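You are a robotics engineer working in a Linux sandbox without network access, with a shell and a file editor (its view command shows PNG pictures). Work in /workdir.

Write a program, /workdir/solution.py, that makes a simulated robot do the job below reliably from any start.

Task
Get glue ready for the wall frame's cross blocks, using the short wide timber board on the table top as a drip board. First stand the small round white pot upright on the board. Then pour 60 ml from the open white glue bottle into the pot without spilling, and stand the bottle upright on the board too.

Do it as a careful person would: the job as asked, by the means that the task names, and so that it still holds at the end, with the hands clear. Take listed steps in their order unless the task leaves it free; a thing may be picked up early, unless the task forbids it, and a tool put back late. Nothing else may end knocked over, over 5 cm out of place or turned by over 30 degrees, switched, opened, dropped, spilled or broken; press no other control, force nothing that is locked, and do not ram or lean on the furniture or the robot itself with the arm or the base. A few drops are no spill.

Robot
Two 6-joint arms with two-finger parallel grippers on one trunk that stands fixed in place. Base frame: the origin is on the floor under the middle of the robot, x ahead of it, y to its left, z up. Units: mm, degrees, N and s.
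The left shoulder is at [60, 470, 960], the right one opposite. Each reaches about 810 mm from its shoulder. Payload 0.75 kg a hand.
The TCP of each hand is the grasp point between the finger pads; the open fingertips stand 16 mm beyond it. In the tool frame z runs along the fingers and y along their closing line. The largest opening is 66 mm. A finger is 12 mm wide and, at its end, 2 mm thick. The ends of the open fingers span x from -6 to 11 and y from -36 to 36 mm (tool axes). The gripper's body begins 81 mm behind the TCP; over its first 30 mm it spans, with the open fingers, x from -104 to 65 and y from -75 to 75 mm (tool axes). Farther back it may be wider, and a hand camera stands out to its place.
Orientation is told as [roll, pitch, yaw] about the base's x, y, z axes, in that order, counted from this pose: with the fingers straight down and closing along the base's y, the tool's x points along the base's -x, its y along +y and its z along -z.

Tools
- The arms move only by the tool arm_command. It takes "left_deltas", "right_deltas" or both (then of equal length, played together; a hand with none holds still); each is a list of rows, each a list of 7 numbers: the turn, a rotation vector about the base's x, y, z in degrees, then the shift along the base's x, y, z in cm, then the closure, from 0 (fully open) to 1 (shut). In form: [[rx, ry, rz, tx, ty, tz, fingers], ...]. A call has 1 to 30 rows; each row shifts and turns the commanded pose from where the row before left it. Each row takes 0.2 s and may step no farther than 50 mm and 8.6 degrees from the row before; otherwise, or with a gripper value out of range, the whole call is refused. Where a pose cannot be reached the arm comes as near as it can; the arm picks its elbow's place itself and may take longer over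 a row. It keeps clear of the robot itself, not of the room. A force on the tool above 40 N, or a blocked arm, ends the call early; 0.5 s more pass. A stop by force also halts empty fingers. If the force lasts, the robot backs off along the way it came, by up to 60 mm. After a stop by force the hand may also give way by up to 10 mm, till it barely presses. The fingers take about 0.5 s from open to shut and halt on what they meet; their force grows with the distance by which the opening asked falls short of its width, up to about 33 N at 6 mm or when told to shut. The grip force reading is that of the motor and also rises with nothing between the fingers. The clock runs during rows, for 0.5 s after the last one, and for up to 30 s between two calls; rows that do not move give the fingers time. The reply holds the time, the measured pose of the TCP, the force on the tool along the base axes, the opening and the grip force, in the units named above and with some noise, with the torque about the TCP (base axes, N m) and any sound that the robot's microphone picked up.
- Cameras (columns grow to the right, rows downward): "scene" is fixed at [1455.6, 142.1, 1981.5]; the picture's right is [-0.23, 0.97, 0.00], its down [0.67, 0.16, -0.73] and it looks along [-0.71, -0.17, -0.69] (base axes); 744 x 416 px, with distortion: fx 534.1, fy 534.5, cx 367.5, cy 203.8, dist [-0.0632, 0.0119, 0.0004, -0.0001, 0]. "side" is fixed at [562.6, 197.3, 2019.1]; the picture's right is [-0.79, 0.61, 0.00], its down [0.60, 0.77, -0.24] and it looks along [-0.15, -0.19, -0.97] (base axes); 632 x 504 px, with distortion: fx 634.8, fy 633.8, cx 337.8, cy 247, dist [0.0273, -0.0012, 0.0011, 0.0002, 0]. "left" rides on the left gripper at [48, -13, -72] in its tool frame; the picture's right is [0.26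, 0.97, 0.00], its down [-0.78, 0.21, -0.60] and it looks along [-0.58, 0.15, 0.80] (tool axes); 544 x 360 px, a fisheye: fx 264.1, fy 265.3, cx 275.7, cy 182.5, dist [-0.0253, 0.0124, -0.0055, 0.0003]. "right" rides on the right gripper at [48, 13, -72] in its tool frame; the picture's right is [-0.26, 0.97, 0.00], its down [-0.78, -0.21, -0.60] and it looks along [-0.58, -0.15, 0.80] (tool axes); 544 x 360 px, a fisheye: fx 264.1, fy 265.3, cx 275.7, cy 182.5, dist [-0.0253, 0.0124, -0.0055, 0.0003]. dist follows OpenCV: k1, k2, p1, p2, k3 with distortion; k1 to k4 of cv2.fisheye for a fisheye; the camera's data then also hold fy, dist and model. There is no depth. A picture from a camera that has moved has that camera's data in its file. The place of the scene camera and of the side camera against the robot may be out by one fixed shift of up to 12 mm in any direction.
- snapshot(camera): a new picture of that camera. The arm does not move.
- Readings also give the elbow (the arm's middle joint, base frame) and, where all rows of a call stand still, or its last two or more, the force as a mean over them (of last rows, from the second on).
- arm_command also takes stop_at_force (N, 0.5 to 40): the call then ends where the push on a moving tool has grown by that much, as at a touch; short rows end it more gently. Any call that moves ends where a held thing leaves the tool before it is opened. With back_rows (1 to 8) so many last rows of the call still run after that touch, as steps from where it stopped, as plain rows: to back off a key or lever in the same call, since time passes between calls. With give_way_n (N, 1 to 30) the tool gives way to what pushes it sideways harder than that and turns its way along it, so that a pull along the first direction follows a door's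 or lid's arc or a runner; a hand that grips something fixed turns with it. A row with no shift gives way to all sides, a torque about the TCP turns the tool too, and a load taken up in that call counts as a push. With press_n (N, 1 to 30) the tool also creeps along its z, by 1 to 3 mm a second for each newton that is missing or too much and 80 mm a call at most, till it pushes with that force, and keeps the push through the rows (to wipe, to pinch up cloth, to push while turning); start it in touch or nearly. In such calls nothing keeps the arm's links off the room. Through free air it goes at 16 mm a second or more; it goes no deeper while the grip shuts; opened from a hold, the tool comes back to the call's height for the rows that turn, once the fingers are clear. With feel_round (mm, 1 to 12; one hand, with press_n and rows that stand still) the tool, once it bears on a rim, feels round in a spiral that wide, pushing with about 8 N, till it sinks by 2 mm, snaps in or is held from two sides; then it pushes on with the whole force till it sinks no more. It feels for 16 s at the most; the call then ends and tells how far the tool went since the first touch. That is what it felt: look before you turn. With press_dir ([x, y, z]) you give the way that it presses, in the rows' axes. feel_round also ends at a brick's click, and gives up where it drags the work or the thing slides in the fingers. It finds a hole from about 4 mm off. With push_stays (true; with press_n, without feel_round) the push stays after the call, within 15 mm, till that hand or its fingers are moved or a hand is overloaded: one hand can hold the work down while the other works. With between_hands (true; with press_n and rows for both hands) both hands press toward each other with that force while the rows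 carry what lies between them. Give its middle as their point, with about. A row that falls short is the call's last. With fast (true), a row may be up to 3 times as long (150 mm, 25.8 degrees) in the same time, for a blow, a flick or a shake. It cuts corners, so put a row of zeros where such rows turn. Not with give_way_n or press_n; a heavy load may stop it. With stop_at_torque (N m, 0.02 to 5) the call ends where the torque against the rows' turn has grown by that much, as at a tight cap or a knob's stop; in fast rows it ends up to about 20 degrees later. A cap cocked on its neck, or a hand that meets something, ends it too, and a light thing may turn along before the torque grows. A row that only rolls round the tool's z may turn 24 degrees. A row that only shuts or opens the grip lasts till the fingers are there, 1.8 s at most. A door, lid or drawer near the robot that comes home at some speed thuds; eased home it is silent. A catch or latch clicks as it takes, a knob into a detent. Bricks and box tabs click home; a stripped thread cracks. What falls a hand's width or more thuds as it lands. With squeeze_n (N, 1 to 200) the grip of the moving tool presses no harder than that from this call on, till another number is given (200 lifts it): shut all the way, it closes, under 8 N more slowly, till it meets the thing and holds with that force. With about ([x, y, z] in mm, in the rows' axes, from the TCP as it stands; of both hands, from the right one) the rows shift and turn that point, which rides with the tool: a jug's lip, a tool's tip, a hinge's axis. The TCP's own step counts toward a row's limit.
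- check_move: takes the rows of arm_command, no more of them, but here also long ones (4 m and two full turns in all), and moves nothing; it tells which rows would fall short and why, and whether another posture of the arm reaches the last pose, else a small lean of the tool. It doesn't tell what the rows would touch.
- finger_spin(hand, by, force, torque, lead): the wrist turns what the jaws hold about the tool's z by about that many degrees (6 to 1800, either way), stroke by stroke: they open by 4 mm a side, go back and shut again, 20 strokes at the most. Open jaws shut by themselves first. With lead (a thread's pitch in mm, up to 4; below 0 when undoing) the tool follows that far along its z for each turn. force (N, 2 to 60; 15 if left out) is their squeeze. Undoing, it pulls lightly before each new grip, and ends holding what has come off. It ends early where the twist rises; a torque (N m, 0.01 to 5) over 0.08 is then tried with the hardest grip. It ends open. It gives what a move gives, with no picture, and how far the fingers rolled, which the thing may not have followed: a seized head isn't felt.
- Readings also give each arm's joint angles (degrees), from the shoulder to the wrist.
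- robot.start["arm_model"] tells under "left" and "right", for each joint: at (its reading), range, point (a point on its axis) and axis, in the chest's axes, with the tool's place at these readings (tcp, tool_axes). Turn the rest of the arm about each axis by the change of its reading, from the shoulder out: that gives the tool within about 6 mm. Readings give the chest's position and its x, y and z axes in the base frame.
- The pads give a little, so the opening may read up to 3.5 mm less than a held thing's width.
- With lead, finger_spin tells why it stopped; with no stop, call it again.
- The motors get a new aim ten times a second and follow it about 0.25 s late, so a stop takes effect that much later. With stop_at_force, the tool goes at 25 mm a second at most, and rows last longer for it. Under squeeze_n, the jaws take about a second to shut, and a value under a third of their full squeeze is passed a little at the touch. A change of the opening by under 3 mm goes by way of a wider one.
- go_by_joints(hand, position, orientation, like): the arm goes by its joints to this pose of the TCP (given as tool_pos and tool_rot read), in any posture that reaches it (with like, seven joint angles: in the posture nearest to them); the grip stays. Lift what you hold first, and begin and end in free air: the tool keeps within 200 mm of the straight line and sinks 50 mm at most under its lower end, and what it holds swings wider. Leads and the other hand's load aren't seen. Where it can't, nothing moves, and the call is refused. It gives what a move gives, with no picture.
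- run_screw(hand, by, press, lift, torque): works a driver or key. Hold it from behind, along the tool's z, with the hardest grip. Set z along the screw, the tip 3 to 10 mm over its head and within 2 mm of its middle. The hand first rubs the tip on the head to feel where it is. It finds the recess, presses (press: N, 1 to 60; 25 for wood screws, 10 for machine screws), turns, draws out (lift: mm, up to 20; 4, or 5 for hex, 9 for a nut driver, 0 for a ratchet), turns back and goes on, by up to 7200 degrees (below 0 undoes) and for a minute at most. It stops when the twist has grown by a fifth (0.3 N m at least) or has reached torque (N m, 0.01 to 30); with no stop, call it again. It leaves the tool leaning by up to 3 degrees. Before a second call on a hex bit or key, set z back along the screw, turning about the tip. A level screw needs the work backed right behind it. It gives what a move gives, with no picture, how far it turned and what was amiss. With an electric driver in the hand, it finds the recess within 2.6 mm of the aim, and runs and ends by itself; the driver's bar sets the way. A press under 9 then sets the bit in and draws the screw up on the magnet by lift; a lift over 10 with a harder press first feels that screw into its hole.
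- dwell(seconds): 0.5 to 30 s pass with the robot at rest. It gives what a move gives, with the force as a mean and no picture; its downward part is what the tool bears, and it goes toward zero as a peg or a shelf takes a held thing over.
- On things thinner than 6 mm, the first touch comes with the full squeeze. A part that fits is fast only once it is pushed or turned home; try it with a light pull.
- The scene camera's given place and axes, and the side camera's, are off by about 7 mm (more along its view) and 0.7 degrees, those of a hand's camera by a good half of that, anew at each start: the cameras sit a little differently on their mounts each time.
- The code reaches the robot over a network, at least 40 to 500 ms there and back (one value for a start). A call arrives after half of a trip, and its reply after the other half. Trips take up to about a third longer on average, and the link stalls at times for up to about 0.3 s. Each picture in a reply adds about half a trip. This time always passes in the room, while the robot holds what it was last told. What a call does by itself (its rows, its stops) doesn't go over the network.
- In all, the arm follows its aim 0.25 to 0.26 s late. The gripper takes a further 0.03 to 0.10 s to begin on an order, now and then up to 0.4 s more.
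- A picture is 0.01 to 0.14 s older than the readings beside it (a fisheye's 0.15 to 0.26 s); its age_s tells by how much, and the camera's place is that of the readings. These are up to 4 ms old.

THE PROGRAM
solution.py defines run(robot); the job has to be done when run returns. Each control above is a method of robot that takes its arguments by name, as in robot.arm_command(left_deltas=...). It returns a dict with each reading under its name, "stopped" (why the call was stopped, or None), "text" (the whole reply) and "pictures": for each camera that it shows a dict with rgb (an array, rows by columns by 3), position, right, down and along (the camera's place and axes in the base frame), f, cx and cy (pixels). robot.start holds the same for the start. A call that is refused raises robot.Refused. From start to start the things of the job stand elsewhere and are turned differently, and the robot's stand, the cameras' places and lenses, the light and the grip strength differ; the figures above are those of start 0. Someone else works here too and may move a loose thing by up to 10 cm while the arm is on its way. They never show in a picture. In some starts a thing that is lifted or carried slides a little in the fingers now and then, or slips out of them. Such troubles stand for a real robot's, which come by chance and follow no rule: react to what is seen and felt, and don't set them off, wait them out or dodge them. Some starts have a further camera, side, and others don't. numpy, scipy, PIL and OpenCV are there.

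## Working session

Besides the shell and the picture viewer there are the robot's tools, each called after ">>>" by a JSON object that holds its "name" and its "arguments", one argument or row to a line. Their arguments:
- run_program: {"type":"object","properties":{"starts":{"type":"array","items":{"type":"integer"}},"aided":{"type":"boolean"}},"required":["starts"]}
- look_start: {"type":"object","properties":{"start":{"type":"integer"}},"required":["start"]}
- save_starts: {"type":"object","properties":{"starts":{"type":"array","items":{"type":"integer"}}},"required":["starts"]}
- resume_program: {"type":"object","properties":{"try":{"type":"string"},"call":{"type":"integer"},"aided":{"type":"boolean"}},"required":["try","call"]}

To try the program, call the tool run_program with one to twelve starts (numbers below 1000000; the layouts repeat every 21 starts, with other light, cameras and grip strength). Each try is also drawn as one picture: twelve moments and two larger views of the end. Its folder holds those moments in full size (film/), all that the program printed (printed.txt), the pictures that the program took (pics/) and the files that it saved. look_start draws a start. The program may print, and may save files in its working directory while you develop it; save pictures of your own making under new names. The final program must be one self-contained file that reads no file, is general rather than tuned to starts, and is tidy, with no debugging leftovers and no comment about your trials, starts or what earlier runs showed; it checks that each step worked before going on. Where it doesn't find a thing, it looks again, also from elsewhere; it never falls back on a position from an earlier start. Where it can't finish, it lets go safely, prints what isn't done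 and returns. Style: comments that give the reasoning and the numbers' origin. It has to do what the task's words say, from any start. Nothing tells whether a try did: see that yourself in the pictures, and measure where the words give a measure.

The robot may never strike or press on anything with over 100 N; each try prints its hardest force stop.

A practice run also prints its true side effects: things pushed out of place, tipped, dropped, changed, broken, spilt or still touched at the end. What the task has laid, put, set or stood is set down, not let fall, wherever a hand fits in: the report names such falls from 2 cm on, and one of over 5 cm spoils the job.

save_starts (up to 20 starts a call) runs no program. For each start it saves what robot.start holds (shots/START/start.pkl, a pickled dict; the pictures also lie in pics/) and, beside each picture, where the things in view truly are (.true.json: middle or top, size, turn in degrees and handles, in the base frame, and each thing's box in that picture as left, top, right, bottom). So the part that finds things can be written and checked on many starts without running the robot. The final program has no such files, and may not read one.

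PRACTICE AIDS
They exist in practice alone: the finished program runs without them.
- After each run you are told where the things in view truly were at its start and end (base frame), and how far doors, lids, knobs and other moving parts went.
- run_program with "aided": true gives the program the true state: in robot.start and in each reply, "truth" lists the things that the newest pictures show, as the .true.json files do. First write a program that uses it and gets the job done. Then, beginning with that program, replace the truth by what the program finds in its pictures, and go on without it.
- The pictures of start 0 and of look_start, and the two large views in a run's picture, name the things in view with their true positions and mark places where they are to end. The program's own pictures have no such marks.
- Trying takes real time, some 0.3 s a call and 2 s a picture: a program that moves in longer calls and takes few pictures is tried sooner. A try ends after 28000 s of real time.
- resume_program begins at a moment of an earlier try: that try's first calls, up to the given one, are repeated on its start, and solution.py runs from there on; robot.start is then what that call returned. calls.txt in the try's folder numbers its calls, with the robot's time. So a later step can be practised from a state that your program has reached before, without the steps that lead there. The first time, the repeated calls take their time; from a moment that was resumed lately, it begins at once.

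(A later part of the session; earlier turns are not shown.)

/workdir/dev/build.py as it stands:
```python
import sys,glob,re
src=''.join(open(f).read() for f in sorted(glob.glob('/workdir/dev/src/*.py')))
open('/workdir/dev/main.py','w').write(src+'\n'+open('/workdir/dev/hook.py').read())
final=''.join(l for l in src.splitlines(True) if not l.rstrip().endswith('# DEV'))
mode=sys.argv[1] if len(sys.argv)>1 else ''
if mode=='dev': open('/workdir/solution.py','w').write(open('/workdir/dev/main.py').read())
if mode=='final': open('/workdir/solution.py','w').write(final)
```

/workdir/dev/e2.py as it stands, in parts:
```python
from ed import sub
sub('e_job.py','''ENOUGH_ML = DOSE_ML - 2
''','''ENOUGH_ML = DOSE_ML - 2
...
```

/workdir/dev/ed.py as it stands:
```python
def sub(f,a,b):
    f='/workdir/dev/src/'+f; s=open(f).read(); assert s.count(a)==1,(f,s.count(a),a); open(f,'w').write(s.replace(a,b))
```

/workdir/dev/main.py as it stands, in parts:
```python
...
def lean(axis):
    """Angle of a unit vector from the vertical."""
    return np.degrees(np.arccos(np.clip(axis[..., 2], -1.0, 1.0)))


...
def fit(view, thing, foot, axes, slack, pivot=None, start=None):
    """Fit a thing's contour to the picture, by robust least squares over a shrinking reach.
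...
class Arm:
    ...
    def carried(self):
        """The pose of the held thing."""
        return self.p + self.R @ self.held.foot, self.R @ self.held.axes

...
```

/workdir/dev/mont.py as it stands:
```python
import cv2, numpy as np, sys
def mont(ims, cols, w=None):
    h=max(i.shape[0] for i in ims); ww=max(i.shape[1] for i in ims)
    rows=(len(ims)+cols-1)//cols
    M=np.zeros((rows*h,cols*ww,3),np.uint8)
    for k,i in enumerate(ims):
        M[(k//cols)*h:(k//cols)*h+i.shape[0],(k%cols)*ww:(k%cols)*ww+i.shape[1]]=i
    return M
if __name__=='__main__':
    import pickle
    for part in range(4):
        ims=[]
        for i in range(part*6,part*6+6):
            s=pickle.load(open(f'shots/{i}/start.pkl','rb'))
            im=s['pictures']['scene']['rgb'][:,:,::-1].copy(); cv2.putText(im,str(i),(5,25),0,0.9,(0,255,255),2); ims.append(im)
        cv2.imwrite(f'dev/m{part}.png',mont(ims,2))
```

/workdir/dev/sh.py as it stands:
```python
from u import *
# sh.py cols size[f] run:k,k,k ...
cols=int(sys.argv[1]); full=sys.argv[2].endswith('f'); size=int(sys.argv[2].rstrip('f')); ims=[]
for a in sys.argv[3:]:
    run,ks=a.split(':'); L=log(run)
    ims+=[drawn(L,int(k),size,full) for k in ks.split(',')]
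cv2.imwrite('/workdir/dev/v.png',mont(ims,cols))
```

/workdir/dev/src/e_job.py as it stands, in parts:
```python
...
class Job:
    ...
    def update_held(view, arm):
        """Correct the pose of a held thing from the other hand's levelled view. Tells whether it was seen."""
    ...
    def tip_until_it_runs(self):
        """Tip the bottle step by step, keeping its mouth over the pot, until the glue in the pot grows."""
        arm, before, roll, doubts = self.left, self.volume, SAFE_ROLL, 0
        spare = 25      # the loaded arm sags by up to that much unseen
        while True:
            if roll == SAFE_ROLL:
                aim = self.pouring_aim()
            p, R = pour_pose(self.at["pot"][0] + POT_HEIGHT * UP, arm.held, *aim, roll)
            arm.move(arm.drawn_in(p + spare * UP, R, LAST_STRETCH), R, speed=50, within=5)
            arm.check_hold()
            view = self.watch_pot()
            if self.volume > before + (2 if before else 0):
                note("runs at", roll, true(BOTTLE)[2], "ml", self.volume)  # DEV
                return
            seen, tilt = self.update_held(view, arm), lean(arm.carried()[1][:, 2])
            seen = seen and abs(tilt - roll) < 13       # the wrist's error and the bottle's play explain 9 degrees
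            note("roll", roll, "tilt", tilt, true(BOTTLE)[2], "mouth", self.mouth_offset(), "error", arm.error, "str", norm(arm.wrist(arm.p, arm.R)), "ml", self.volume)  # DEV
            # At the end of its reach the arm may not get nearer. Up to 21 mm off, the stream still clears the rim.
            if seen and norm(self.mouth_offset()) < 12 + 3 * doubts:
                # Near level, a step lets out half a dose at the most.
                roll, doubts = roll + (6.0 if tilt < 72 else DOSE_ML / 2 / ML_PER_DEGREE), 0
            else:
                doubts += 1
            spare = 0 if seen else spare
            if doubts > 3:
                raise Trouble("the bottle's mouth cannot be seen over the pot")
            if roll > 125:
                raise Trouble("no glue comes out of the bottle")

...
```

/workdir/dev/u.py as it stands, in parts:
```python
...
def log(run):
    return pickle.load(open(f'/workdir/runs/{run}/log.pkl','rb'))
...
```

```bash
cd /workdir/dev && head -45 ../runs/027_start47/notes.txt | cut -c1-170; echo; sed -n 25,60p ../runs/027_start10/notes.txt | cut -c1-170
```

```text
[0] mount [ 0.  1. -2.] 0.9
[0] mount [1. 1. 5.] 0.94
[2] located board [-35.3  -4.8   0. ] [0.44, 0.44, 0.26]
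[2] located pot [-7.9 -7.8  0. ] [0.32, 0.47]
[2] located bottle [-8.1 -5.8  0. ] [0.27, 0.27, 0.44]
[14] inspect [0.44, 0.44, 0.44, 0.44] board #6 q 0.56 err [10.8 19.8  0.6] yaw 2.9 tilt [-4.  -1.4]
[14] aim [ 35.8 -51.9  16.9]
[18] inspect [0.53, 0.53, 0.53, 0.53] board #7 q 0.44 err [-9.2  6.9  5.5] yaw 2.8 tilt [ 1.3 -0.1]
[18] aim [ 4.  -6.4 -3.7]
[29] inspect [0.6, 0.59, 0.59] pot #8 q 0.47 err [ 0.5 -2.5  7.7] yaw  tilt [ 1.2 -1. ]
[29] aim [16.8  6.2  8.7]
[29] plan pot 45 1 49.17
[42] update pot #9 q 0.46 err [-11.3  10.7   2.4] yaw  tilt [ 0.7 -0.6]
[45] confirm pot #10 q 0.38 err [-20.1  12.4   1.7] yaw  tilt [0. 0.]
[45] TROUBLE the pot is not where it was
[62] located board [-35.3  -4.4   0. ] [0.66, 0.65, 0.65, 0.14, 0.38, 0.38]
[62] located pot [-7.2 -7.7  0. ] [0.31, 0.46]
[62] located bottle [-8.1 -5.8  0. ] [0.35, 0.35, 0.35, 0.65, 0.65]
[74] inspect [0.45, 0.45, 0.45] board #13 q 0.57 err [ 8.5 17.2 -0.4] yaw 2.35 tilt [-3.9 -1.8]
[74] aim [ 27.7 -48.2  19.1]
[77] inspect [0.54, 0.54, 0.54, 0.54] board #14 q 0.45 err [-9.7  8.2  2.9] yaw 2.62 tilt [0.9 0.5]
[77] aim [ 3.  -6.6 -4.7]
[86] inspect [0.64, 0.64] pot #15 q 0.52 err [ 0.9 -2.2  5.4] yaw  tilt [ 1.3 -1.3]
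[86] aim [18.2  2.2 10.3]
[86] plan pot 35 -1 2.43
[97] update pot #16 q 0.49 err [-0.3 -0.3  0.5] yaw  tilt [ 1.  -0.3]
[99] confirm pot #17 q 0.25 err [-3.3 -9.1  1.8] yaw  tilt [ 0.1 -0.1]
[102] width 6.4
[106] set_down [-199.   207.3    2.1] lean 0.63 2 slant 0.0 error [-6.9 -7.3 -0.5] margin 67.5 stretch 552.23
[110] update board #18 q 0.4 err [-16.1   4.9  -0. ] yaw 2.42 tilt [ 0.1 -0. ]
[110] held 0,0 pot #18 q 0.56 err [-11.4   4.6   2.2] yaw  tilt [2.5 1.2]
[110] set_down [-2.4 -2.1 -1.8] lean 2.53 2 slant 0.0 error [-6.1  0.2 -2.8] margin 70.0 stretch 552.06
[119] touch at -3.31 6.36 [-0.1 -0.3  0.1  0.5 -0.3 -0.5]
[125] update board #19 q 0.4 err [-16.5   6.    0.4] yaw 2.42 tilt [-0.1 -0.1]
[125] ranged 9.49 0.52
[125] on board pot #19 q 0.52 err [-14.9   4.2   7.5] yaw  tilt [ 1. -0.]
[125] STANDS pot spare 32.3 true margin 69.0
[128] inspect [0.49, 0.49, 0.49] bottle #20 q 0.42 err [ 4.3 14.   2.4] yaw 0.82 tilt [-2.2 -1.2]
[128] aim [ 10.4 -19.3   0. ]
[128] plan bottle [  0.5 -82.2  15. ]
[150] update bottle #21 q 0.44 err [ 2.   6.5 12.2] yaw -1.62 tilt [-4.8 -1.9]
[153] update bottle #22 q 0.52 err [-8.5 -1.2  1.2] yaw -0.55 tilt [0.2 0.2]
[156] width 41.1
[156] collar -2.0 -2.0 0.69
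[160] collar 0.0 -2.0 0.7

[66] touch at -3.07 8.41 [ 0.2 -0.6  0.4 -0.7 -0.1  0.4]
[71] update board #14 q 0.52 err [15.4 12.5 -0.2] yaw -0.01 tilt [0. 0.]
[71] ranged 12.9 0.54
[71] on board pot #14 q 0.55 err [19.  13.8  8.9] yaw  tilt [0.7 0.7]
[71] STANDS pot spare 14.06 true margin 49.95
[74] inspect [0.52, 0.52] bottle #15 q 0.47 err [ 3.2  1.7 -1.3] yaw -0.58 tilt [-4.9  2.5]
[74] aim [ 6.1 37.7  0.6]
[82] inspect [0.49, 0.49, 0.49] bottle #16 q 0.45 err [15.3 12.8  1.7] yaw -0.63 tilt [-0.3  0.1]
[82] aim [ 0.3  2.2 -0.6]
[82] plan bottle [ 1.5 27.4 20. ]
[102] update bottle #17 q 0.39 err [ 5.6 18.5 -1.7] yaw -0.74 tilt [-2.4 -2. ]
[106] update bottle #18 q 0.42 err [15.3  9.7 -1. ] yaw 0.59 tilt [ 0.2 -0.9]
[110] width 41.0
[110] collar -2.0 0.0 0.79
[112] collar 41.0 1.0 0.81
[112] TROUBLE the bottle has slid in the fingers
[120] touch at 47.1 8.75 [ 0.  -0.5  0.5  0.7 -0.5 -0.2]
[143] located board [15.  11.4  0. ] [0.38, 0.38, 0.35, 0.35]
[143] located pot [14.9 12.1  0. ] [0.75, 0.75, 0.75, 0.87, 0.86]
[143] located bottle [15.2 12.   0. ] [0.32, 0.33]
[155] inspect [0.45, 0.45, 0.45, 0.44] board #23 q 0.48 err [ -2.2  11.9 -13.6] yaw 0.98 tilt [-1.9 -0.6]
[155] ranged 9.15 0.55
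[155] aim [-28.   -7.4  -6.9]
[155] on board pot #23 q 0.55 err [14.4 10.9  7.4] yaw  tilt [-0.7 -0.3]
[155] STANDS pot spare 14.14 true margin 49.95
[164] inspect [0.49, 0.49] bottle #24 q 0.46 err [ 2.9  0.9 -1.7] yaw -1.18 tilt [-5.   2.5]
[164] aim [ 9.  37.9 -0.3]
[172] inspect [0.48, 0.48, 0.48] bottle #25 q 0.44 err [14.8 11.4  2.4] yaw 0.41 tilt [-0.3  0.3]
[172] aim [ 4.6  1.4 -2.9]
[172] plan bottle [ 1.3 18.4 15. ]
[192] update bottle #26 q 0.48 err [ 4.5 16.  -2.6] yaw 1.33 tilt [-2.9 -2.4]
[195] update bottle #27 q 0.49 err [17.3 10.2  2.9] yaw 5.13 tilt [-0.2  0. ]
[199] width 41.9
[199] collar -1.0 0.0 0.79
[201] collar 0.0 0.0 0.81
[204] inspect [0.88, 0.88] pot #30 q 0.61 err [-10.   12.   -8.3] yaw  tilt [-3.1 -1.7]
```

```bash
cd /workdir/dev && python3 sh.py 2 400f 027_start47:9,10,16,17; for d in ../runs/02[4-7]_start*; do echo -n "$(basename $d): "; grep -B1 "confirm pot" $d/notes.txt | grep "pot" | awk '{$1="";print}' | sed 's/yaw.*//' | tr '\n' '|' | cut -c1-220; echo; done
```

```text
024_start10:  update pot #10 q 0.43 err [-0.8 4.3 -0.4] | confirm pot #11 q 0.39 err [15.8 10. 6.9] |

024_start11:  update pot #9 q 0.46 err [ 4.9 -1.6 -2.2] | confirm pot #10 q 0.36 err [-0.2 10.4 2. ] |

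024_start16:  update pot #8 q 0.48 err [ 1.6 -8.6 -5.2] | confirm pot #9 q 0.36 err [-14.6 15.2 3. ] |

024_start17:  update pot #8 q 0.42 err [-4. 0.3 1.3] | confirm pot #9 q 0.33 err [0.8 2.8 3.2] |

025_start1:  update pot #9 q 0.48 err [12.1 2.9 -9.4] | confirm pot #10 q 0.37 err [ 6.9 -5.1 2.2] |

025_start10:  update pot #10 q 0.43 err [-0.8 4.4 0.2] | confirm pot #11 q 0.37 err [16.4 10.5 5.6] |

025_start11:  update pot #9 q 0.47 err [ 4.5 -1.5 -1.8] | confirm pot #10 q 0.36 err [2. 9.8 1.1] |

025_start15:  update pot #10 q 0.41 err [ -3.3 -15. 1.7] | confirm pot #11 q 0.35 err [22.2 -5.9 10.2] |

025_start3:  update pot #9 q 0.45 err [-7.5 -0.9 -0.8] | confirm pot #10 q 0.32 err [-11.5 -12.1 3.2] |

025_start6:  update pot #8 q 0.33 err [-3.6 -1.2 4.3] | confirm pot #9 q 0.3 err [-4.2 1. 2.1] |

026_start10:  update pot #9 q 0.25 err [ 7.1 32.9 -13.3] | confirm pot #10 q 0.16 err [ 9.5 32.4 7.4] | update pot #16 q 0.44 err [-0.5 6.9 -4.7] | confirm pot #17 q 0.35 err [11.8 6.8 2. ] | update pot #27 q 0.57 err [ 0.4 7.7 -2.1]

026_start43:  update pot #8 q 0.44 err [ 1.2 2.3 -8.4] | confirm pot #9 q 0.31 err [ 2.3 -0.4 1.3] |

026_start45:  update pot #9 q 0.45 err [ 2.2 -4.6 -4.2] | confirm pot #10 q 0.35 err [ 18.2 -14. 0.1] |

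026_start48:  update pot #8 q 0.4 err [ 0.4 -1.2 1.3] | confirm pot #9 q 0.34 err [ 2.7 -7.8 0.2] |

026_start53:  update pot #9 q 0.45 err [ 1.2 -1.3 -4.6] | confirm pot #10 q 0.34 err [-16.2 -0. 1.9] |

026_start57:  update pot #9 q 0.41 err [ -3.2 -12.5 1.2] | confirm pot #10 q 0.32 err [ 9.6 -7.6 9.3] |

027_start10:  update pot #10 q 0.43 err [-0.8 6.9 -3.3] | confirm pot #11 q 0.33 err [10.8 7.1 1.6] |

027_start42:  update pot #9 q 0.47 err [ 4.3 -9.8 -4.7] | confirm pot #10 q 0.38 err [ 4.8 -3.7 3.7] |

027_start44:  update pot #9 q 0.45 err [-7. 16.7 -5. ] | confirm pot #10 q 0.33 err [-1. -2.4 1.4] |

027_start46:  update pot #8 q 0.4 err [-0.5 5.9 -4.7] | confirm pot #9 q 0.3 err [-5.9 3.4 -1.4] |

027_start47:  update pot #9 q 0.46 err [-11.3 10.7 2.4] | confirm pot #10 q 0.38 err [-20.1 12.4 1.7] | update pot #16 q 0.49 err [-0.3 -0.3 0.5] | confirm pot #17 q 0.25 err [-3.3 -9.1 1.8] |

027_start57:  update pot #9 q 0.41 err [ -3.3 -15.7 0.9] | confirm pot #10 q 0.33 err [ 9.6 -7.9 10.1] |
```

View /workdir/dev/v.png

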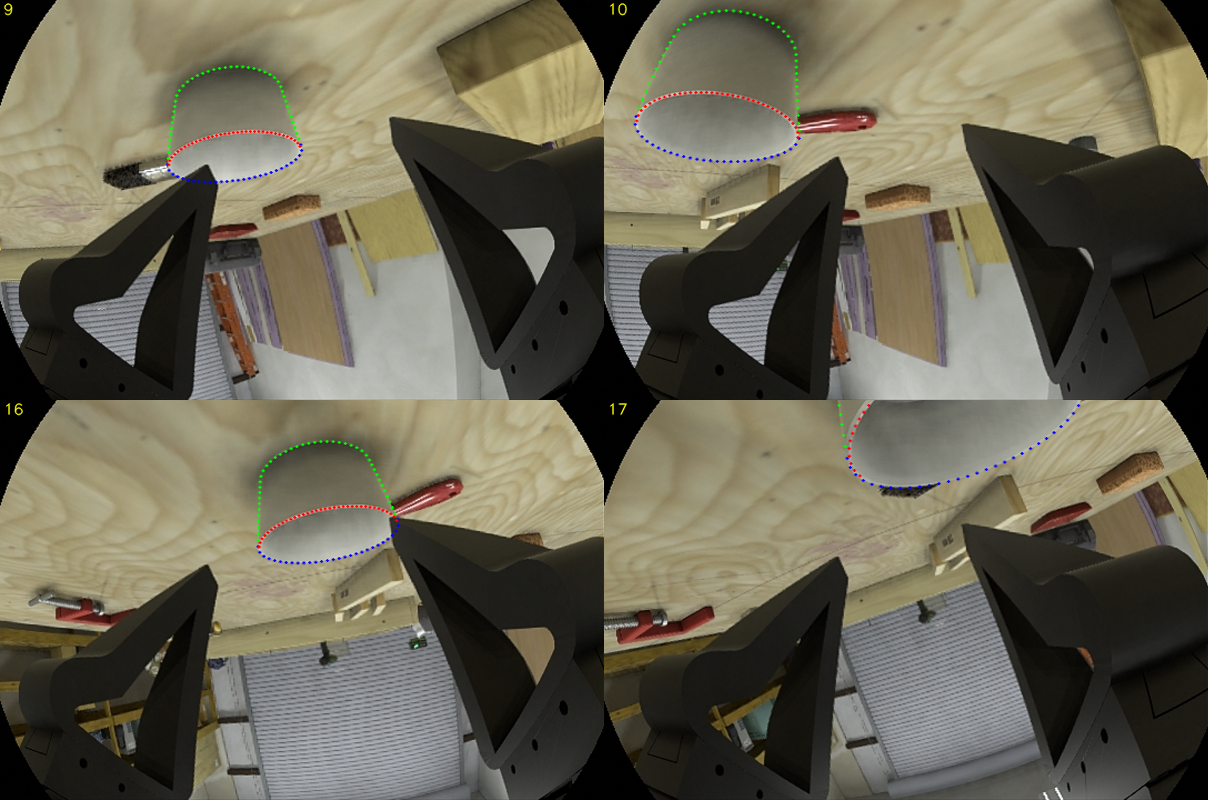

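```bash
cd /workdir/dev && python3 - <<'E'
from u import *
L=log('027_start47')
for i,s in enumerate(L['shots'][:18]): print(i,s['cam'],s['r']['time'],s['truth']['glue pot']['centre'],s['r']['right_tool_pos'])
E
```

```text
0 scene 0.0 [693.0, -114.0, 923.0] [267.8, -641.5, 1144.2]
1 right 0.0 [693.0, -114.0, 923.0] [267.8, -641.5, 1144.2]
2 left 0.0 [693.0, -114.0, 923.0] [267.8, -641.5, 1144.2]
3 side 0.0 [693.0, -114.0, 923.0] [267.8, -641.5, 1144.2]
4 scene 2.1 [693.0, -114.0, 923.0] [268.0, -641.5, 1144.2]
5 side 2.1 [693.0, -114.0, 923.0] [268.0, -641.5, 1144.2]
6 left 14.0 [693.0, -114.0, 923.0] [267.8, -641.5, 1142.5]
7 left 17.7 [693.0, -114.0, 923.0] [267.8, -641.5, 1142.2]
8 right 29.1 [693.0, -114.0, 923.0] [631.1, -229.6, 1121.4]
9 right 42.1 [736.0, -161.0, 923.0] [637.7, -173.5, 988.9]
10 right 44.7 [754.0, -181.0, 923.0] [684.5, -126.1, 982.7]
11 scene 62.3 [754.0, -181.0, 923.0] [270.7, -455.5, 1174.8]
12 side 62.3 [754.0, -181.0, 923.0] [270.7, -455.5, 1174.8]
13 left 73.5 [754.0, -181.0, 923.0] [268.8, -456.2, 1174.4]
14 left 76.7 [754.0, -181.0, 923.0] [268.6, -456.3, 1174.4]
15 right 86.0 [754.0, -181.0, 923.0] [680.4, -290.0, 1119.7]
16 right 96.6 [754.0, -181.0, 923.0] [676.8, -191.8, 986.5]
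17 right 98.9 [754.0, -181.0, 923.0] [760.1, -221.5, 987.8]
```

```bash
cd /workdir/dev && rm -rf src_bak7 && cp -r src src_bak7 && python3 - <<'E'
from ed import sub
sub('e_job.py','''        spare = 25      # the loaded arm sags by up to that much unseen
''','''        spare = 25          # the loaded arm sags by up to that much unseen
        least_lag = np.inf  # the least by which the bottle's tilt has been seen to trail the wrist's roll
''')
sub('e_job.py','''            seen, tilt = self.update_held(view, arm), lean(arm.carried()[1][:, 2])
            seen = seen and abs(tilt - roll) < 13       # the wrist's error and the bottle's play explain 9 degrees
''','''            seen, tilt = self.update_held(view, arm), lean(arm.carried()[1][:, 2])
            # The loaded wrist trails by up to 15 degrees, but that grows by 6 at most on the way. Much more is a false fit.
            seen = seen and roll - tilt < least_lag + 12
            least_lag = min(least_lag, roll - tilt) if seen else least_lag
''')
sub('e_job.py','roll + (6.0 if tilt < 72 else','roll + (6.0 if roll - least_lag < 72 else')
E
python3 build.py dev; sed -n '/ML 59.6/,$p' ../runs/027_start44/notes.txt | cut -c1-190
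```

```text
[196] ML 59.6 depth 104.57 mouth [-9.7  7.   0. ]
[208] inspect [0.49, 0.49, 0.15, 0.21] board #62 q 0.47 err [-20.5  22.  -18. ] yaw 2.63 tilt [-7.5 -5. ]
[208] ranged 7.24 0.5
[208] aim [-44.9  33.6  -7.4]
[211] inspect [0.47, 0.47, 0.47] board #63 q 0.46 err [-20.7   7.4  -4. ] yaw 2.59 tilt [ 0.1 -1.2]
[211] ranged 9.47 0.52
[211] aim [-3.1 -0.1  3.6]
[211] on board pot #63 q 0.52 err [-15.1   7.9   7.1] yaw  tilt [-0.3  0.2]
[211] collar 46.0 10.0 0.18
[211] held 0,0 bottle #64 q 0.47 err [-8.6  4.  10.3] yaw 2.05 tilt [ 2.4 -1.9]
[211] set_down [-46.5   9.2 -23.9] lean 10.31 11 slant 0.0 error [-35.9  -1.3   4.6] margin 60.0 stretch 449.99
[216] collar 47.0 10.0 0.16
[216] update board #66 q 0.46 err [-18.3   8.3   0.4] yaw 2.59 tilt [ 0.2 -0. ]
[216] ranged 10.08 0.52
[216] held 0,0 bottle #66 q 0.5 err [-21.1   5.7   6.6] yaw 2.76 tilt [-0.5  0.4]
[216] set_down [ 0.3  2.7 -5.6] lean 0.57 3 slant 0.0 error [-35.7  -2.6   8.3] margin 60.0 stretch 447.2
[222] touch at 6.61 7.17 [ 0.  -0.3  0.   0.7 -0.6 -0.5]
[228] update board #67 q 0.46 err [-18.4   7.8   0.1] yaw 2.6 tilt [ 0.1 -0. ]
[228] ranged 10.18 0.52
[228] on board bottle #67 q 0.47 err [-19.6   7.3  -2.2] yaw 4.74 tilt [0.8 0.7]
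[228] STANDS bottle spare 30.26 true margin 61.36
[243] located board [-31.2   9.    0. ] [0.37, 0.37, 0.22, 0.32, 0.32]
[243] located pot [-1.4  9.4  0. ] [0.46, 0.46, 0.17, 0.82, 0.82]
[243] located bottle [-4.7  7.   0. ] [0.29, 0.29, 0.81, 0.81]
```

>>> {"name": "run_program", "arguments": {
  "starts": [42,46,49,50,51,52,54,55],
  "aided": true
}}

```text
start 42: the program ran to its end; ended at 286 s after 186 calls; force stops 0; side effects: none; picture: runs/028_start42/film.png
truly, at the start (base frame, mm): glue pot middle [571.0, -217.0, 923.0], turned -109.0 degrees; dusty timber offcut middle [592.0, 133.0, 919.0], turned 16.0 degrees; glue bottle middle [527.0, 301.0, 984.0], turned 109.0 degrees
truly, at the end (base frame, mm): glue pot middle [510.0, 98.0, 961.0], turned -42.0 degrees; dusty timber offcut middle [592.0, 133.0, 919.0], turned 16.0 degrees; glue bottle middle [645.0, 145.0, 1022.0], turned 168.0 degrees
truly, parts that move: clamp screw turns from 0 (shut) to 5400 (open) degrees: 0 at the start, 0 to 0 on the way, 0 at the end; clamp pad slides from 0 (shut) to 60 (open) mm: 0 at the start, 0 to 0 on the way, 0 at the end
Trouble: the pot is not where it was.
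Done: pot and bottle stand on the board, with 62 ml of glue in the pot.

start 46: the program ran to its end; ended at 277 s after 162 calls; force stops 0; side effects: none; picture: runs/028_start46/film.png
truly, at the start (base frame, mm): glue pot middle [595.0, -335.0, 923.0], turned -48.0 degrees; dusty timber offcut middle [595.0, 101.0, 919.0], turned -163.0 degrees; glue bottle middle [615.0, 271.0, 984.0], turned -170.0 degrees
truly, at the end (base frame, mm): glue pot middle [526.0, 73.0, 961.0], turned -37.0 degrees; dusty timber offcut middle [595.0, 101.0, 919.0], turned -163.0 degrees; glue bottle middle [640.0, 119.0, 1022.0], turned 170.0 degrees
truly, parts that move: clamp screw turns from 0 (shut) to 5400 (open) degrees: 0 at the start, 0 to 0 on the way, 0 at the end; clamp pad slides from 0 (shut) to 60 (open) mm: 0 at the start, 0 to 0 on the way, 0 at the end
Done: pot and bottle stand on the board, with 59 ml of glue in the pot.

start 49: the program ran to its end; ended at 228 s after 154 calls; force stops 0; side effects: none; picture: runs/028_start49/film.png
truly, at the start (base frame, mm): glue pot middle [510.0, -261.0, 923.0], turned 148.0 degrees; dusty timber offcut middle [568.0, -67.0, 919.0], turned -155.0 degrees; glue bottle middle [584.0, 279.0, 984.0], turned -62.0 degrees
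truly, at the end (base frame, mm): glue pot middle [510.0, -85.0, 961.0], turned 161.0 degrees; dusty timber offcut middle [568.0, -67.0, 919.0], turned -155.0 degrees; glue bottle middle [613.0, -41.0, 1022.0], turned -47.0 degrees
truly, parts that move: clamp screw turns from 0 (shut) to 5400 (open) degrees: 0 at the start, 0 to 0 on the way, 0 at the end
Done: pot and bottle stand on the board, with 59 ml of glue in the pot.

start 50: the program ran to its end; ended at 226 s after 157 calls; force stops 0; side effects: none; picture: runs/028_start50/film.png
truly, at the start (base frame, mm): glue pot middle [624.0, -229.0, 923.0], turned -114.0 degrees; dusty timber offcut middle [540.0, -19.0, 919.0], turned -90.0 degrees; glue bottle middle [579.0, 229.0, 984.0], turned 81.0 degrees
truly, at the end (base frame, mm): glue pot middle [538.0, -56.0, 961.0], turned -110.0 degrees; dusty timber offcut middle [540.0, -19.0, 919.0], turned -90.0 degrees; glue bottle middle [547.0, 53.0, 1022.0], turned 154.0 degrees
truly, parts that move: clamp screw turns from 0 (shut) to 5400 (open) degrees: 0 at the start, 0 to 0 on the way, 0 at the end; clamp pad slides from 0 (shut) to 60 (open) mm: 0 at the start, 0 to 0 on the way, 0 at the end
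Done: pot and bottle stand on the board, with 59 ml of glue in the pot.

start 51: the program ran to its end; ended at 212 s after 95 calls; force stops 15, the hardest at 40 N; side effects: none; picture: runs/028_start51/film.png
truly, at the start (base frame, mm): glue pot middle [670.0, -285.0, 923.0], turned -16.0 degrees; dusty timber offcut middle [670.0, -62.0, 919.0], turned 21.0 degrees; glue bottle middle [617.0, 288.0, 984.0], turned -153.0 degrees
truly, at the end (base frame, mm): glue pot middle [730.0, -260.0, 923.0], turned 1.0 degrees; dusty timber offcut middle [670.0, -62.0, 919.0], turned 21.0 degrees; glue bottle middle [617.0, 288.0, 984.0], turned -153.0 degrees
truly, parts that move: clamp screw turns from 0 (shut) to 5400 (open) degrees: 0 at the start, 0 to 0 on the way, 0 at the end; clamp pad slides from 0 (shut) to 60 (open) mm: 0 at the start, 0 to 0 on the way, 0 at the end
Trouble: the pot is not where it was.
Trouble: something stops the right arm.
Trouble: something stops the right arm.
Trouble: something stops the right arm.
Trouble: something stops the right arm.
Not done: the pot is not on the board; the glue is not poured; the bottle is not on the board.

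start 52: the program ran to its end; ended at 242 s after 166 calls; force stops 0; side effects: none; picture: runs/028_start52/film.png
truly, at the start (base frame, mm): glue pot middle [599.0, -259.0, 923.0], turned -3.0 degrees; dusty timber offcut middle [645.0, 58.0, 919.0], turned -169.0 degrees; glue bottle middle [590.0, 232.0, 984.0], turned 28.0 degrees
truly, at the end (base frame, mm): glue pot middle [562.0, 20.0, 961.0], turned 48.0 degrees; dusty timber offcut middle [645.0, 58.0, 919.0], turned -169.0 degrees; glue bottle middle [658.0, 69.0, 1022.0], turned -29.0 degrees
truly, parts that move: clamp screw turns from 0 (shut) to 5400 (open) degrees: 0 at the start, 0 to 0 on the way, 0 at the end; clamp pad slides from 0 (shut) to 60 (open) mm: 0 at the start, 0 to 0 on the way, 0 at the end
Done: pot and bottle stand on the board, with 60 ml of glue in the pot.

start 54: the program ran to its end; ended at 370 s after 221 calls; force stops 0; side effects: none; picture: runs/028_start54/film.png
truly, at the start (base frame, mm): glue pot middle [580.0, -164.0, 923.0], turned -70.0 degrees; dusty timber offcut middle [509.0, 163.0, 919.0], turned -95.0 degrees; glue bottle middle [673.0, 341.0, 984.0], turned 117.0 degrees
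truly, at the end (base frame, mm): glue pot middle [497.0, 95.0, 961.0], turned -60.0 degrees; dusty timber offcut middle [509.0, 163.0, 919.0], turned -96.0 degrees; glue bottle middle [520.0, 203.0, 1022.0], turned 165.0 degrees
truly, parts that move: clamp screw turns from 0 (shut) to 5400 (open) degrees: 0 at the start, 0 to 0 on the way, 0 at the end; clamp pad slides from 0 (shut) to 60 (open) mm: 0 at the start, 0 to 0 on the way, 0 at the end
Trouble: the pot is not where it was.
Trouble: the bottle has slid in the fingers.
Done: pot and bottle stand on the board, with 59 ml of glue in the pot.

start 55: the program ran to its end; ended at 224 s after 146 calls; force stops 0; side effects: none; picture: runs/028_start55/film.png
truly, at the start (base frame, mm): glue pot middle [503.0, -254.0, 923.0], turned 56.0 degrees; dusty timber offcut middle [584.0, -85.0, 919.0], turned -169.0 degrees; glue bottle middle [662.0, 256.0, 984.0], turned 147.0 degrees
truly, at the end (base frame, mm): glue pot middle [511.0, -102.0, 961.0], turned 57.0 degrees; dusty timber offcut middle [584.0, -85.0, 919.0], turned -169.0 degrees; glue bottle middle [607.0, -60.0, 1022.0], turned 127.0 degrees
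truly, parts that move: clamp screw turns from 0 (shut) to 5400 (open) degrees: 0 at the start, 0 to 0 on the way, 0 at the end; clamp pad slides from 0 (shut) to 60 (open) mm: 0 at the start, 0 to 0 on the way, 0 at the end
Done: pot and bottle stand on the board, with 62 ml of glue in the pot.
```

```bash
cd /workdir/dev && cut -c1-220 ../runs/028_start51/notes.txt | head -80
```

```text
[0] mount [ 3.  0. -2.] 0.86
[0] mount [ 1.  1. -2.] 0.89
[2] located board [-4.6  0.3  0. ] [0.4, 0.15, 0.4, 0.18]
[2] located pot [-7.1 -3.5  0. ] [0.38, 0.43]
[2] located bottle [ 0.4 -7.6  0. ] [0.27, 0.37]
[14] inspect [0.6, 0.6, 0.6] board #6 q 0.49 err [ 9.   4.3 -3.2] yaw 3.57 tilt [-1.7  0.5]
[14] aim [13.3 -8.   9.6]
[24] inspect [0.57, 0.57, 0.56] pot #7 q 0.44 err [-2.9  9.4 -7. ] yaw  tilt [-3.   0.1]
[24] aim [-11.4   0.6   7.1]
[24] plan pot 55 1 17.76
[36] update pot #8 q 0.42 err [-51.  -14.   -3.5] yaw  tilt [-2.7 -2.6]
[41] confirm pot #9 q 0.03 err [-42.4 -14.1   3. ] yaw  tilt [ 0.6 -3.3]
[41] TROUBLE the pot is not where it was
[57] located board [-4.7  0.3  0. ] [0.6, 0.6, 0.16, 0.6, 0.6, 0.27]
[57] located pot [-5.9 -3.7  0. ] [0.36, 0.47]
[57] located bottle [ 0.4 -7.5  0. ] [0.4, 0.4, 0.55, 0.55]
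[69] inspect [0.65, 0.65, 0.65, 0.65, 0.18] board #12 q 0.5 err [11.5  4.7 -2.1] yaw 3.76 tilt [-1.9  0.6]
[69] aim [  1.7 -10.3  13.8]
[78] inspect [0.52, 0.52, 0.52] pot #13 q 0.42 err [-3.  10.8 -5.3] yaw  tilt [-3.5 -0.1]
[78] aim [-10.9   2.3   6. ]
[78] plan pot 50 1 38.42
[91] update pot #14 q 0.42 err [ 0.7  6.2 -2. ] yaw  tilt [-2.9 -2.7]
[96] confirm pot #15 q 0.31 err [-7.3 -2.6 -2.7] yaw  tilt [0.1 0.6]
[99] STOP right stopped in row 2 (right hand): the force on the tool passed its limit at 40 N (the readings are from after the stop); the commanded pose is now the measured one [ 705.8 -226.   933.4] [5.2, 1.6, 1.3] [ 20
[101] width 4.8
[103] set_down [-134.   193.8    3.3] lean 3.8 4 slant 5.0 error [-6.6 -9.9  2. ] margin 46.92 stretch 556.95
[104] STOP right stopped in row 3 (right hand): the force on the tool passed its limit at 40 N (the readings are from after the stop); the commanded pose is now the measured one [ 691.2 -226.  1008.2] [-22.3, -7.4, -6.7]
[106] STOP right stopped in row 6 (right hand): the force on the tool passed its limit at 40 N (the readings are from after the stop); the commanded pose is now the measured one [ 680.  -207.5  997.4] [-23.2, -10.2, -7.2
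[108] STOP right stopped in row 6 (right hand): the force on the tool passed its limit at 40 N (the readings are from after the stop); the commanded pose is now the measured one [ 672.6 -194.7  987.7] [15.5, 7.8, 5.4] [ 
[108] TROUBLE something stops the right arm
[116] located board [-4.7  0.3  0. ] [0.61, 0.61, 0.59, 0.59, 0.16]
[116] located bottle [ 0.4 -7.6  0. ] [0.4, 0.4, 0.54, 0.54]
[127] inspect [0.64, 0.64, 0.64, 0.2] board #18 q 0.51 err [  7.6   3.2 -10.6] yaw 3.54 tilt [-2.7  0.4]
[127] aim [ 10.  -10.1  17.6]
[127] set_down [-132.7  194.7    7.2] lean 3.31 4 slant 5.0 error [-6.6 -9.9  2. ] margin 46.92 stretch 557.11
[130] STOP right stopped in row 4 (right hand): the force on the tool passed its limit at 40 N (the readings are from after the stop); the commanded pose is now the measured one [ 686.5 -219.6  987.6] [-20.7, -7.7, -4.4]
[131] STOP right stopped in row 5 (right hand): the force on the tool passed its limit at 40 N (the readings are from after the stop); the commanded pose is now the measured one [ 678.5 -202.2  979.4] [18.7, 8.3, 6.2] [ 
[133] STOP right stopped in row 6 (right hand): the force on the tool passed its limit at 40 N (the readings are from after the stop); the commanded pose is now the measured one [ 670.7 -193.3  970.1] [-5.4, -2.6, -0.7] 
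[133] TROUBLE something stops the right arm
[141] located board [-4.7  0.3  0. ] [0.61, 0.61, 0.59, 0.59, 0.25]
[141] located bottle [ 0.4 -7.6  0. ] [0.4, 0.4, 0.55, 0.55]
[152] inspect [0.66, 0.66, 0.66, 0.65, 0.2] board #21 q 0.52 err [ 9.2  0.9 -8.7] yaw 3.97 tilt [-3.   0.7]
[152] aim [ 17.  -14.   21.1]
[152] set_down [-134.4  193.4    3.5] lean 3.39 5 slant 5.0 error [-6.6 -9.9  2. ] margin 46.93 stretch 556.81
[155] STOP right stopped in row 4 (right hand): the force on the tool passed its limit at 40 N (the readings are from after the stop); the commanded pose is now the measured one [ 689.7 -221.1  988.6] [-30.9, -11.7, -9.0
[156] STOP right stopped in row 6 (right hand): the force on the tool passed its limit at 40 N (the readings are from after the stop); the commanded pose is now the measured one [ 678.7 -203.   976.3] [-3.5, -1.7, -0.7] 
[158] STOP right stopped in row 6 (right hand): the force on the tool passed its limit at 40 N (the readings are from after the stop); the commanded pose is now the measured one [ 673.  -195.   968.7] [6.0, 3.1, 2.6] [ 2
[158] TROUBLE something stops the right arm
[166] located board [-4.7  0.3  0. ] [0.6, 0.6, 0.6, 0.6, 0.17]
[166] located bottle [ 0.4 -7.5  0. ] [0.4, 0.39, 0.54, 0.54]
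[178] inspect [0.62, 0.61, 0.61, 0.61, 0.18] board #24 q 0.49 err [13.6  6.5 -4.4] yaw 2.8 tilt [-2.5  1. ]
[178] aim [  4.4 -10.4   7.9]
[178] set_down [-133.8  194.6   -2.6] lean 3.32 6 slant 5.0 error [-6.6 -9.9  2. ] margin 46.89 stretch 557.61
[181] STOP right stopped in row 4 (right hand): the force on the tool passed its limit at 40 N (the readings are from after the stop); the commanded pose is now the measured one [ 685.3 -216.4 1000.9] [-30.7, -12.0, -8.9
[183] STOP right stopped in row 6 (right hand): the force on the tool passed its limit at 40 N (the readings are from after the stop); the commanded pose is now the measured one [ 673.3 -194.6  986.4] [15.7, 7.9, 6.0] [ 
[184] STOP right stopped in row 6 (right hand): the force on the tool passed its limit at 40 N (the readings are from after the stop); the commanded pose is now the measured one [ 665.6 -185.7  975.6] [-21.5, -9.6, -6.6]
[184] TROUBLE something stops the right arm
[196] STOP right stopped in row 2 (right hand): the force on the tool passed its limit at 40 N (the readings are from after the stop); the commanded pose is now the measured one [ 696.4 -231.7  969.4] [-20.0, -7.7, -6.3]
[198] STOP right stopped in row 2 (right hand): the force on the tool passed its limit at 40 N (the readings are from after the stop); the commanded pose is now the measured one [ 695.6 -230.2  953.1] [8.8, 3.4, 2.9] [ 2
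[201] touch at 9.7 9.39 [ 0.1 -1.1  0.7 -0.3 -0.1  0.1]
```

View /workdir/runs/028_start51/film.png

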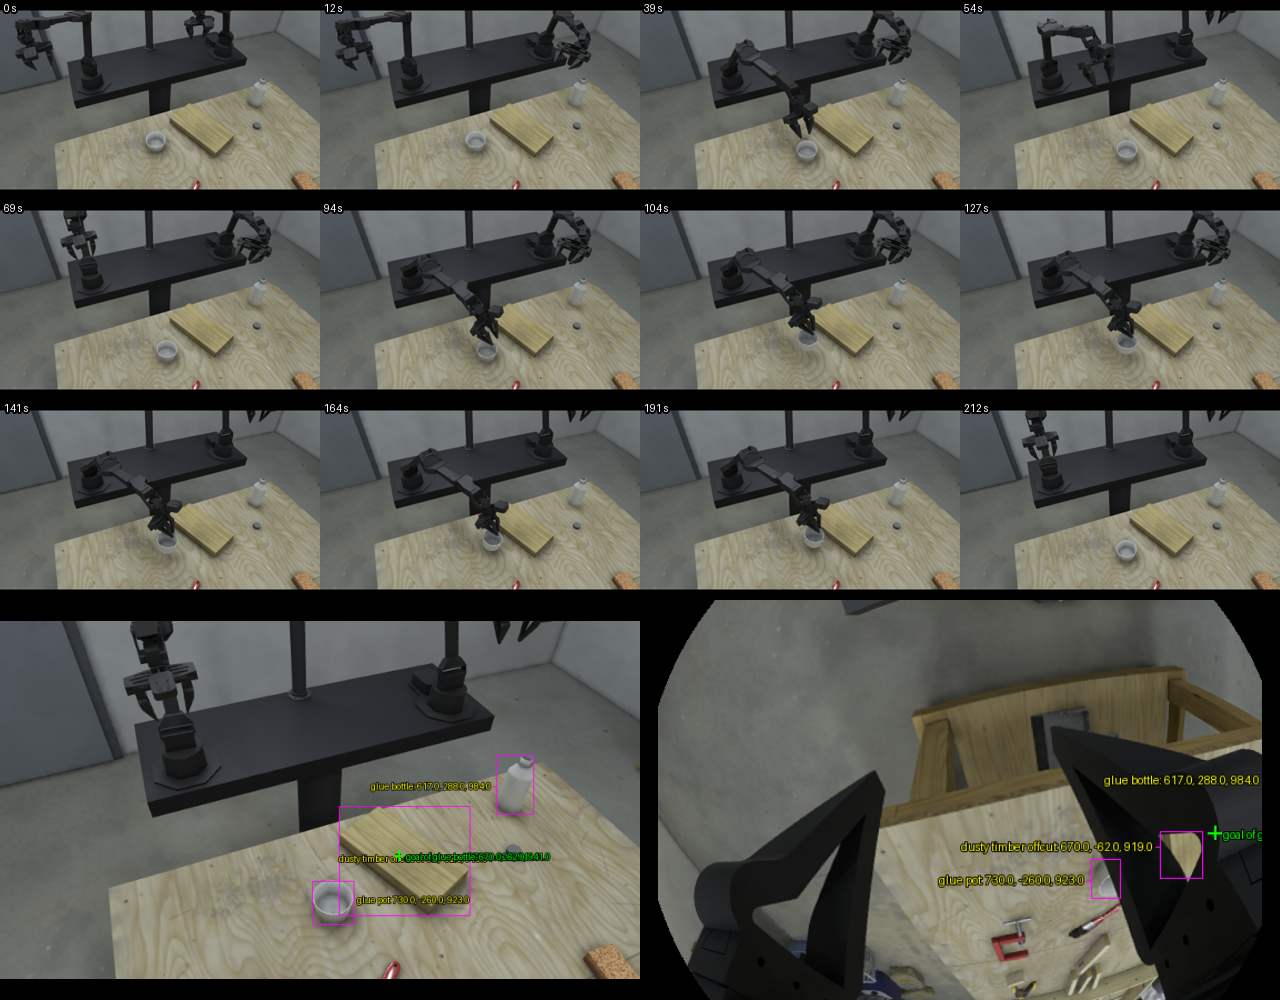

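```bash
cd /workdir/dev && grep STOP ../runs/028_start51/notes.txt | sed 's/the force on the tool.*measured one//' | cut -c1-200; cat tr.py; python3 tr.py ../runs/028_start51 90 135; grep -l STOP ../runs/*/notes.txt | while read f; do echo $f $(grep -c STOP $f); done
```

```text
[99] STOP right stopped in row 2 (right hand):  [ 705.8 -226.   933.4] [5.2, 1.6, 1.3] [ 20.1  61.7  32.8   5.8  44.5 -25.1]
[104] STOP right stopped in row 3 (right hand):  [ 691.2 -226.  1008.2] [-22.3, -7.4, -6.7] [ 20.9  57.   27.3   3.4  54.7 -22. ]
[106] STOP right stopped in row 6 (right hand):  [ 680.  -207.5  997.4] [-23.2, -10.2, -7.2] [ 23.   56.4  30.    2.1  53.4 -19.5]
[108] STOP right stopped in row 6 (right hand):  [ 672.6 -194.7  987.7] [15.5, 7.8, 5.4] [ 24.6  56.2  32.    0.8  52.2 -17.4]
[130] STOP right stopped in row 4 (right hand):  [ 686.5 -219.6  987.6] [-20.7, -7.7, -4.4] [ 21.5  58.4  27.4   3.3  55.6 -21.3]
[131] STOP right stopped in row 5 (right hand):  [ 678.5 -202.2  979.4] [18.7, 8.3, 6.2] [ 23.5  58.4  29.    1.9  54.4 -18.9]
[133] STOP right stopped in row 6 (right hand):  [ 670.7 -193.3  970.1] [-5.4, -2.6, -0.7] [ 24.7  58.1  30.7   0.9  54.  -17.4]
[155] STOP right stopped in row 4 (right hand):  [ 689.7 -221.1  988.6] [-30.9, -11.7, -9.0] [ 21.3  59.   26.4   3.3  55.8 -21.1]
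[156] STOP right stopped in row 6 (right hand):  [ 678.7 -203.   976.3] [-3.5, -1.7, -0.7] [ 23.4  58.9  28.3   1.9  55.1 -18.7]
[158] STOP right stopped in row 6 (right hand):  [ 673.  -195.   968.7] [6.0, 3.1, 2.6] [ 24.4  58.9  29.4   0.9  54.6 -17.3]
[181] STOP right stopped in row 4 (right hand):  [ 685.3 -216.4 1000.9] [-30.7, -12.0, -8.9] [ 21.8  57.2  27.8   3.4  54.8 -20.8]
[183] STOP right stopped in row 6 (right hand):  [ 673.3 -194.6  986.4] [15.7, 7.9, 6.0] [ 24.3  57.2  30.    1.7  53.6 -17.8]
[184] STOP right stopped in row 6 (right hand):  [ 665.6 -185.7  975.6] [-21.5, -9.6, -6.6] [ 25.4  57.1  31.9   0.9  53.2 -16.3]
[196] STOP right stopped in row 2 (right hand):  [ 696.4 -231.7  969.4] [-20.0, -7.7, -6.3] [ 20.   59.4  29.3   4.8  52.3 -23.6]
[198] STOP right stopped in row 2 (right hand):  [ 695.6 -230.2  953.1] [8.8, 3.4, 2.9] [ 20.2  59.3  32.6   4.9  49.  -24.4]
from u import *
L=pickle.load(open(sys.argv[1]+'/log.pkl','rb')); t0=float(sys.argv[2]); t1=float(sys.argv[3])
for e in L['trace']:
    if e[0]=='play' and t0<=e[6]['time']<=t1:
        s=e[1]; r=e[6]
        print(r['time'],s[0],'p',np.round(r[s+'_tool_pos']),'q',e[3],'lag',e[4]-e[3],'band',e[5],'F',np.round(r[s+'_contact_force']),r['stopped'] or '')
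91.3 r p [ 671. -305.  992.] q [  9.4  45.2  50.9  24.5  49.3 -39.8] lag [ 0.3  0.4 -1.5  0.2 -0.2  0.1] band [ 1.   1.  -1.  -0.2  0.2  0.9] F [-10.  -2.   1.] 
93.8 r p [ 712. -215.  974.] q [ 20.3  61.9  24.1   4.8  53.1 -23.9] lag [ 0.2  0.1 -1.6 -0.2  0.1  0.3] band [ 0.   0.7 -1.  -1.   0.9  1. ] F [-18.  -7.  -0.] 
94.8 r p [ 714. -216.  984.] q [ 20.2  61.9  22.6   4.6  53.7 -23.6] lag [-0.  -1.6 -0.2 -0.1 -0.8  0.2] band [-1.  -0.9  1.  -0.7 -1.   0.7] F [-25.  -9.  -8.] 
95.8 r p [ 714. -216.  977.] q [ 20.1  62.   23.8   4.7  52.7 -23.5] lag [-0.  -2.1  0.1  0.3 -0.4 -0.4] band [-1.  -1.   1.   0.3  0.  -1. ] F [29. 10.  4.] 
97.7 r p [ 714. -217.  932.] q [ 20.1  62.2  31.5   5.1  45.3 -24.3] lag [-0.  -2.9  0.5  0.7 -0.8 -0.8] band [-0.9 -1.   1.   1.  -1.  -1. ] F [32. 11.  2.] 
98.9 r p [ 712. -216.  931.] q [ 20.1  61.7  32.8   5.8  44.5 -25.1] lag [0. 0. 0. 0. 0. 0.] band [0. 0. 0. 0. 0. 0.] F [5. 2. 1.] stopped in row 2 (right hand): the force on the tool passed its limit at 40 N (the readings are from after the stop); the commanded pose is now the measured one
100.0 r p [ 713. -217.  939.] q [ 20.1  61.8  31.1   5.1  45.9 -24.5] lag [ 0.1 -1.4  0.3 -0.2 -0.2  0.2] band [ 0.7 -1.   0.6 -0.5 -0.7  0.7] F [-13.  -6.  -8.] 
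101.4 r p [ 714. -216.  944.] q [ 20.1  61.7  30.5   5.1  46.4 -24.5] lag [ 0.1 -1.3  0.9 -0.2 -0.7  0.2] band [ 0.5 -0.9  1.  -0.5 -1.   0.7] F [8. 3. 0.] 
103.4 r p [ 702. -221.  999.] q [ 20.2  58.6  25.2   4.2  55.8 -23. ] lag [ 0.  -3.7  2.7 -0.  -1.6 -0.2] band [ 0.2 -1.   1.  -0.1 -1.  -0.5] F [ -2.  -1. -11.] 
104.4 r p [ 698. -216. 1006.] q [ 20.9  57.   27.3   3.4  54.7 -22. ] lag [0. 0. 0. 0. 0. 0.] band [0. 0. 0. 0. 0. 0.] F [-22.  -7.  -7.] stopped in row 3 (right hand): the force on the tool passed its limit at 40 N (the readings are from after the stop); the commanded pose is now the measured one
106.0 r p [ 687. -198.  995.] q [ 23.   56.4  30.    2.1  53.4 -19.5] lag [0. 0. 0. 0. 0. 0.] band [0. 0. 0. 0. 0. 0.] F [-23. -10.  -7.] stopped in row 6 (right hand): the force on the tool passed its limit at 40 N (the readings are from after the stop); the commanded pose is now the measured one
107.7 r p [ 679. -185.  986.] q [ 24.6  56.2  32.    0.8  52.2 -17.4] lag [0. 0. 0. 0. 0. 0.] band [0. 0. 0. 0. 0. 0.] F [16.  8.  5.] stopped in row 6 (right hand): the force on the tool passed its limit at 40 N (the readings are from after the stop); the commanded pose is now the measured one
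114.2 l p [ 282.  467. 1179.] q [ -0.7 -11.1  77.6  -0.1 111.9   0.4] lag [-0.5 -1.4  0.9  0.2 -0.2 -1.2] band [-1.  -0.3  1.   1.   0.7 -1. ] F [10. -1.  8.] 
115.7 r p [ 702. -222.  996.] q [ 20.   59.2  24.3   4.7  56.9 -23.3] lag [ 0.1  0.5  0.3 -0.2 -0.8 -0.1] band [ 0.4  0.4  0.6 -0.4 -1.  -0.1] F [-23.  -8.  -4.] 
126.8 l p [ 594.  147. 1199.] q [ -19.1   33.4   50.6  -64.6   46.3 -113.2] lag [-0.2  0.5 -1.3 -0.9 -0.5 -0.5] band [ 0.8  1.  -1.  -1.  -0.2  1. ] F [-18.   7.  -6.] 
129.8 r p [ 693. -210.  986.] q [ 21.5  58.4  27.4   3.3  55.6 -21.3] lag [0. 0. 0. 0. 0. 0.] band [0. 0. 0. 0. 0. 0.] F [-21.  -8.  -4.] stopped in row 4 (right hand): the force on the tool passed its limit at 40 N (the readings are from after the stop); the commanded pose is now the measured one
131.3 r p [ 685. -192.  977.] q [ 23.5  58.4  29.    1.9  54.4 -18.9] lag [0. 0. 0. 0. 0. 0.] band [0. 0. 0. 0. 0. 0.] F [19.  8.  6.] stopped in row 5 (right hand): the force on the tool passed its limit at 40 N (the readings are from after the stop); the commanded pose is now the measured one
132.9 r p [ 677. -183.  968.] q [ 24.7  58.1  30.7   0.9  54.  -17.4] lag [0. 0. 0. 0. 0. 0.] band [0. 0. 0. 0. 0. 0.] F [-5. -3. -1.] stopped in row 6 (right hand): the force on the tool passed its limit at 40 N (the readings are from after the stop); the commanded pose is now the measured one
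../runs/028_start51/notes.txt 15
```

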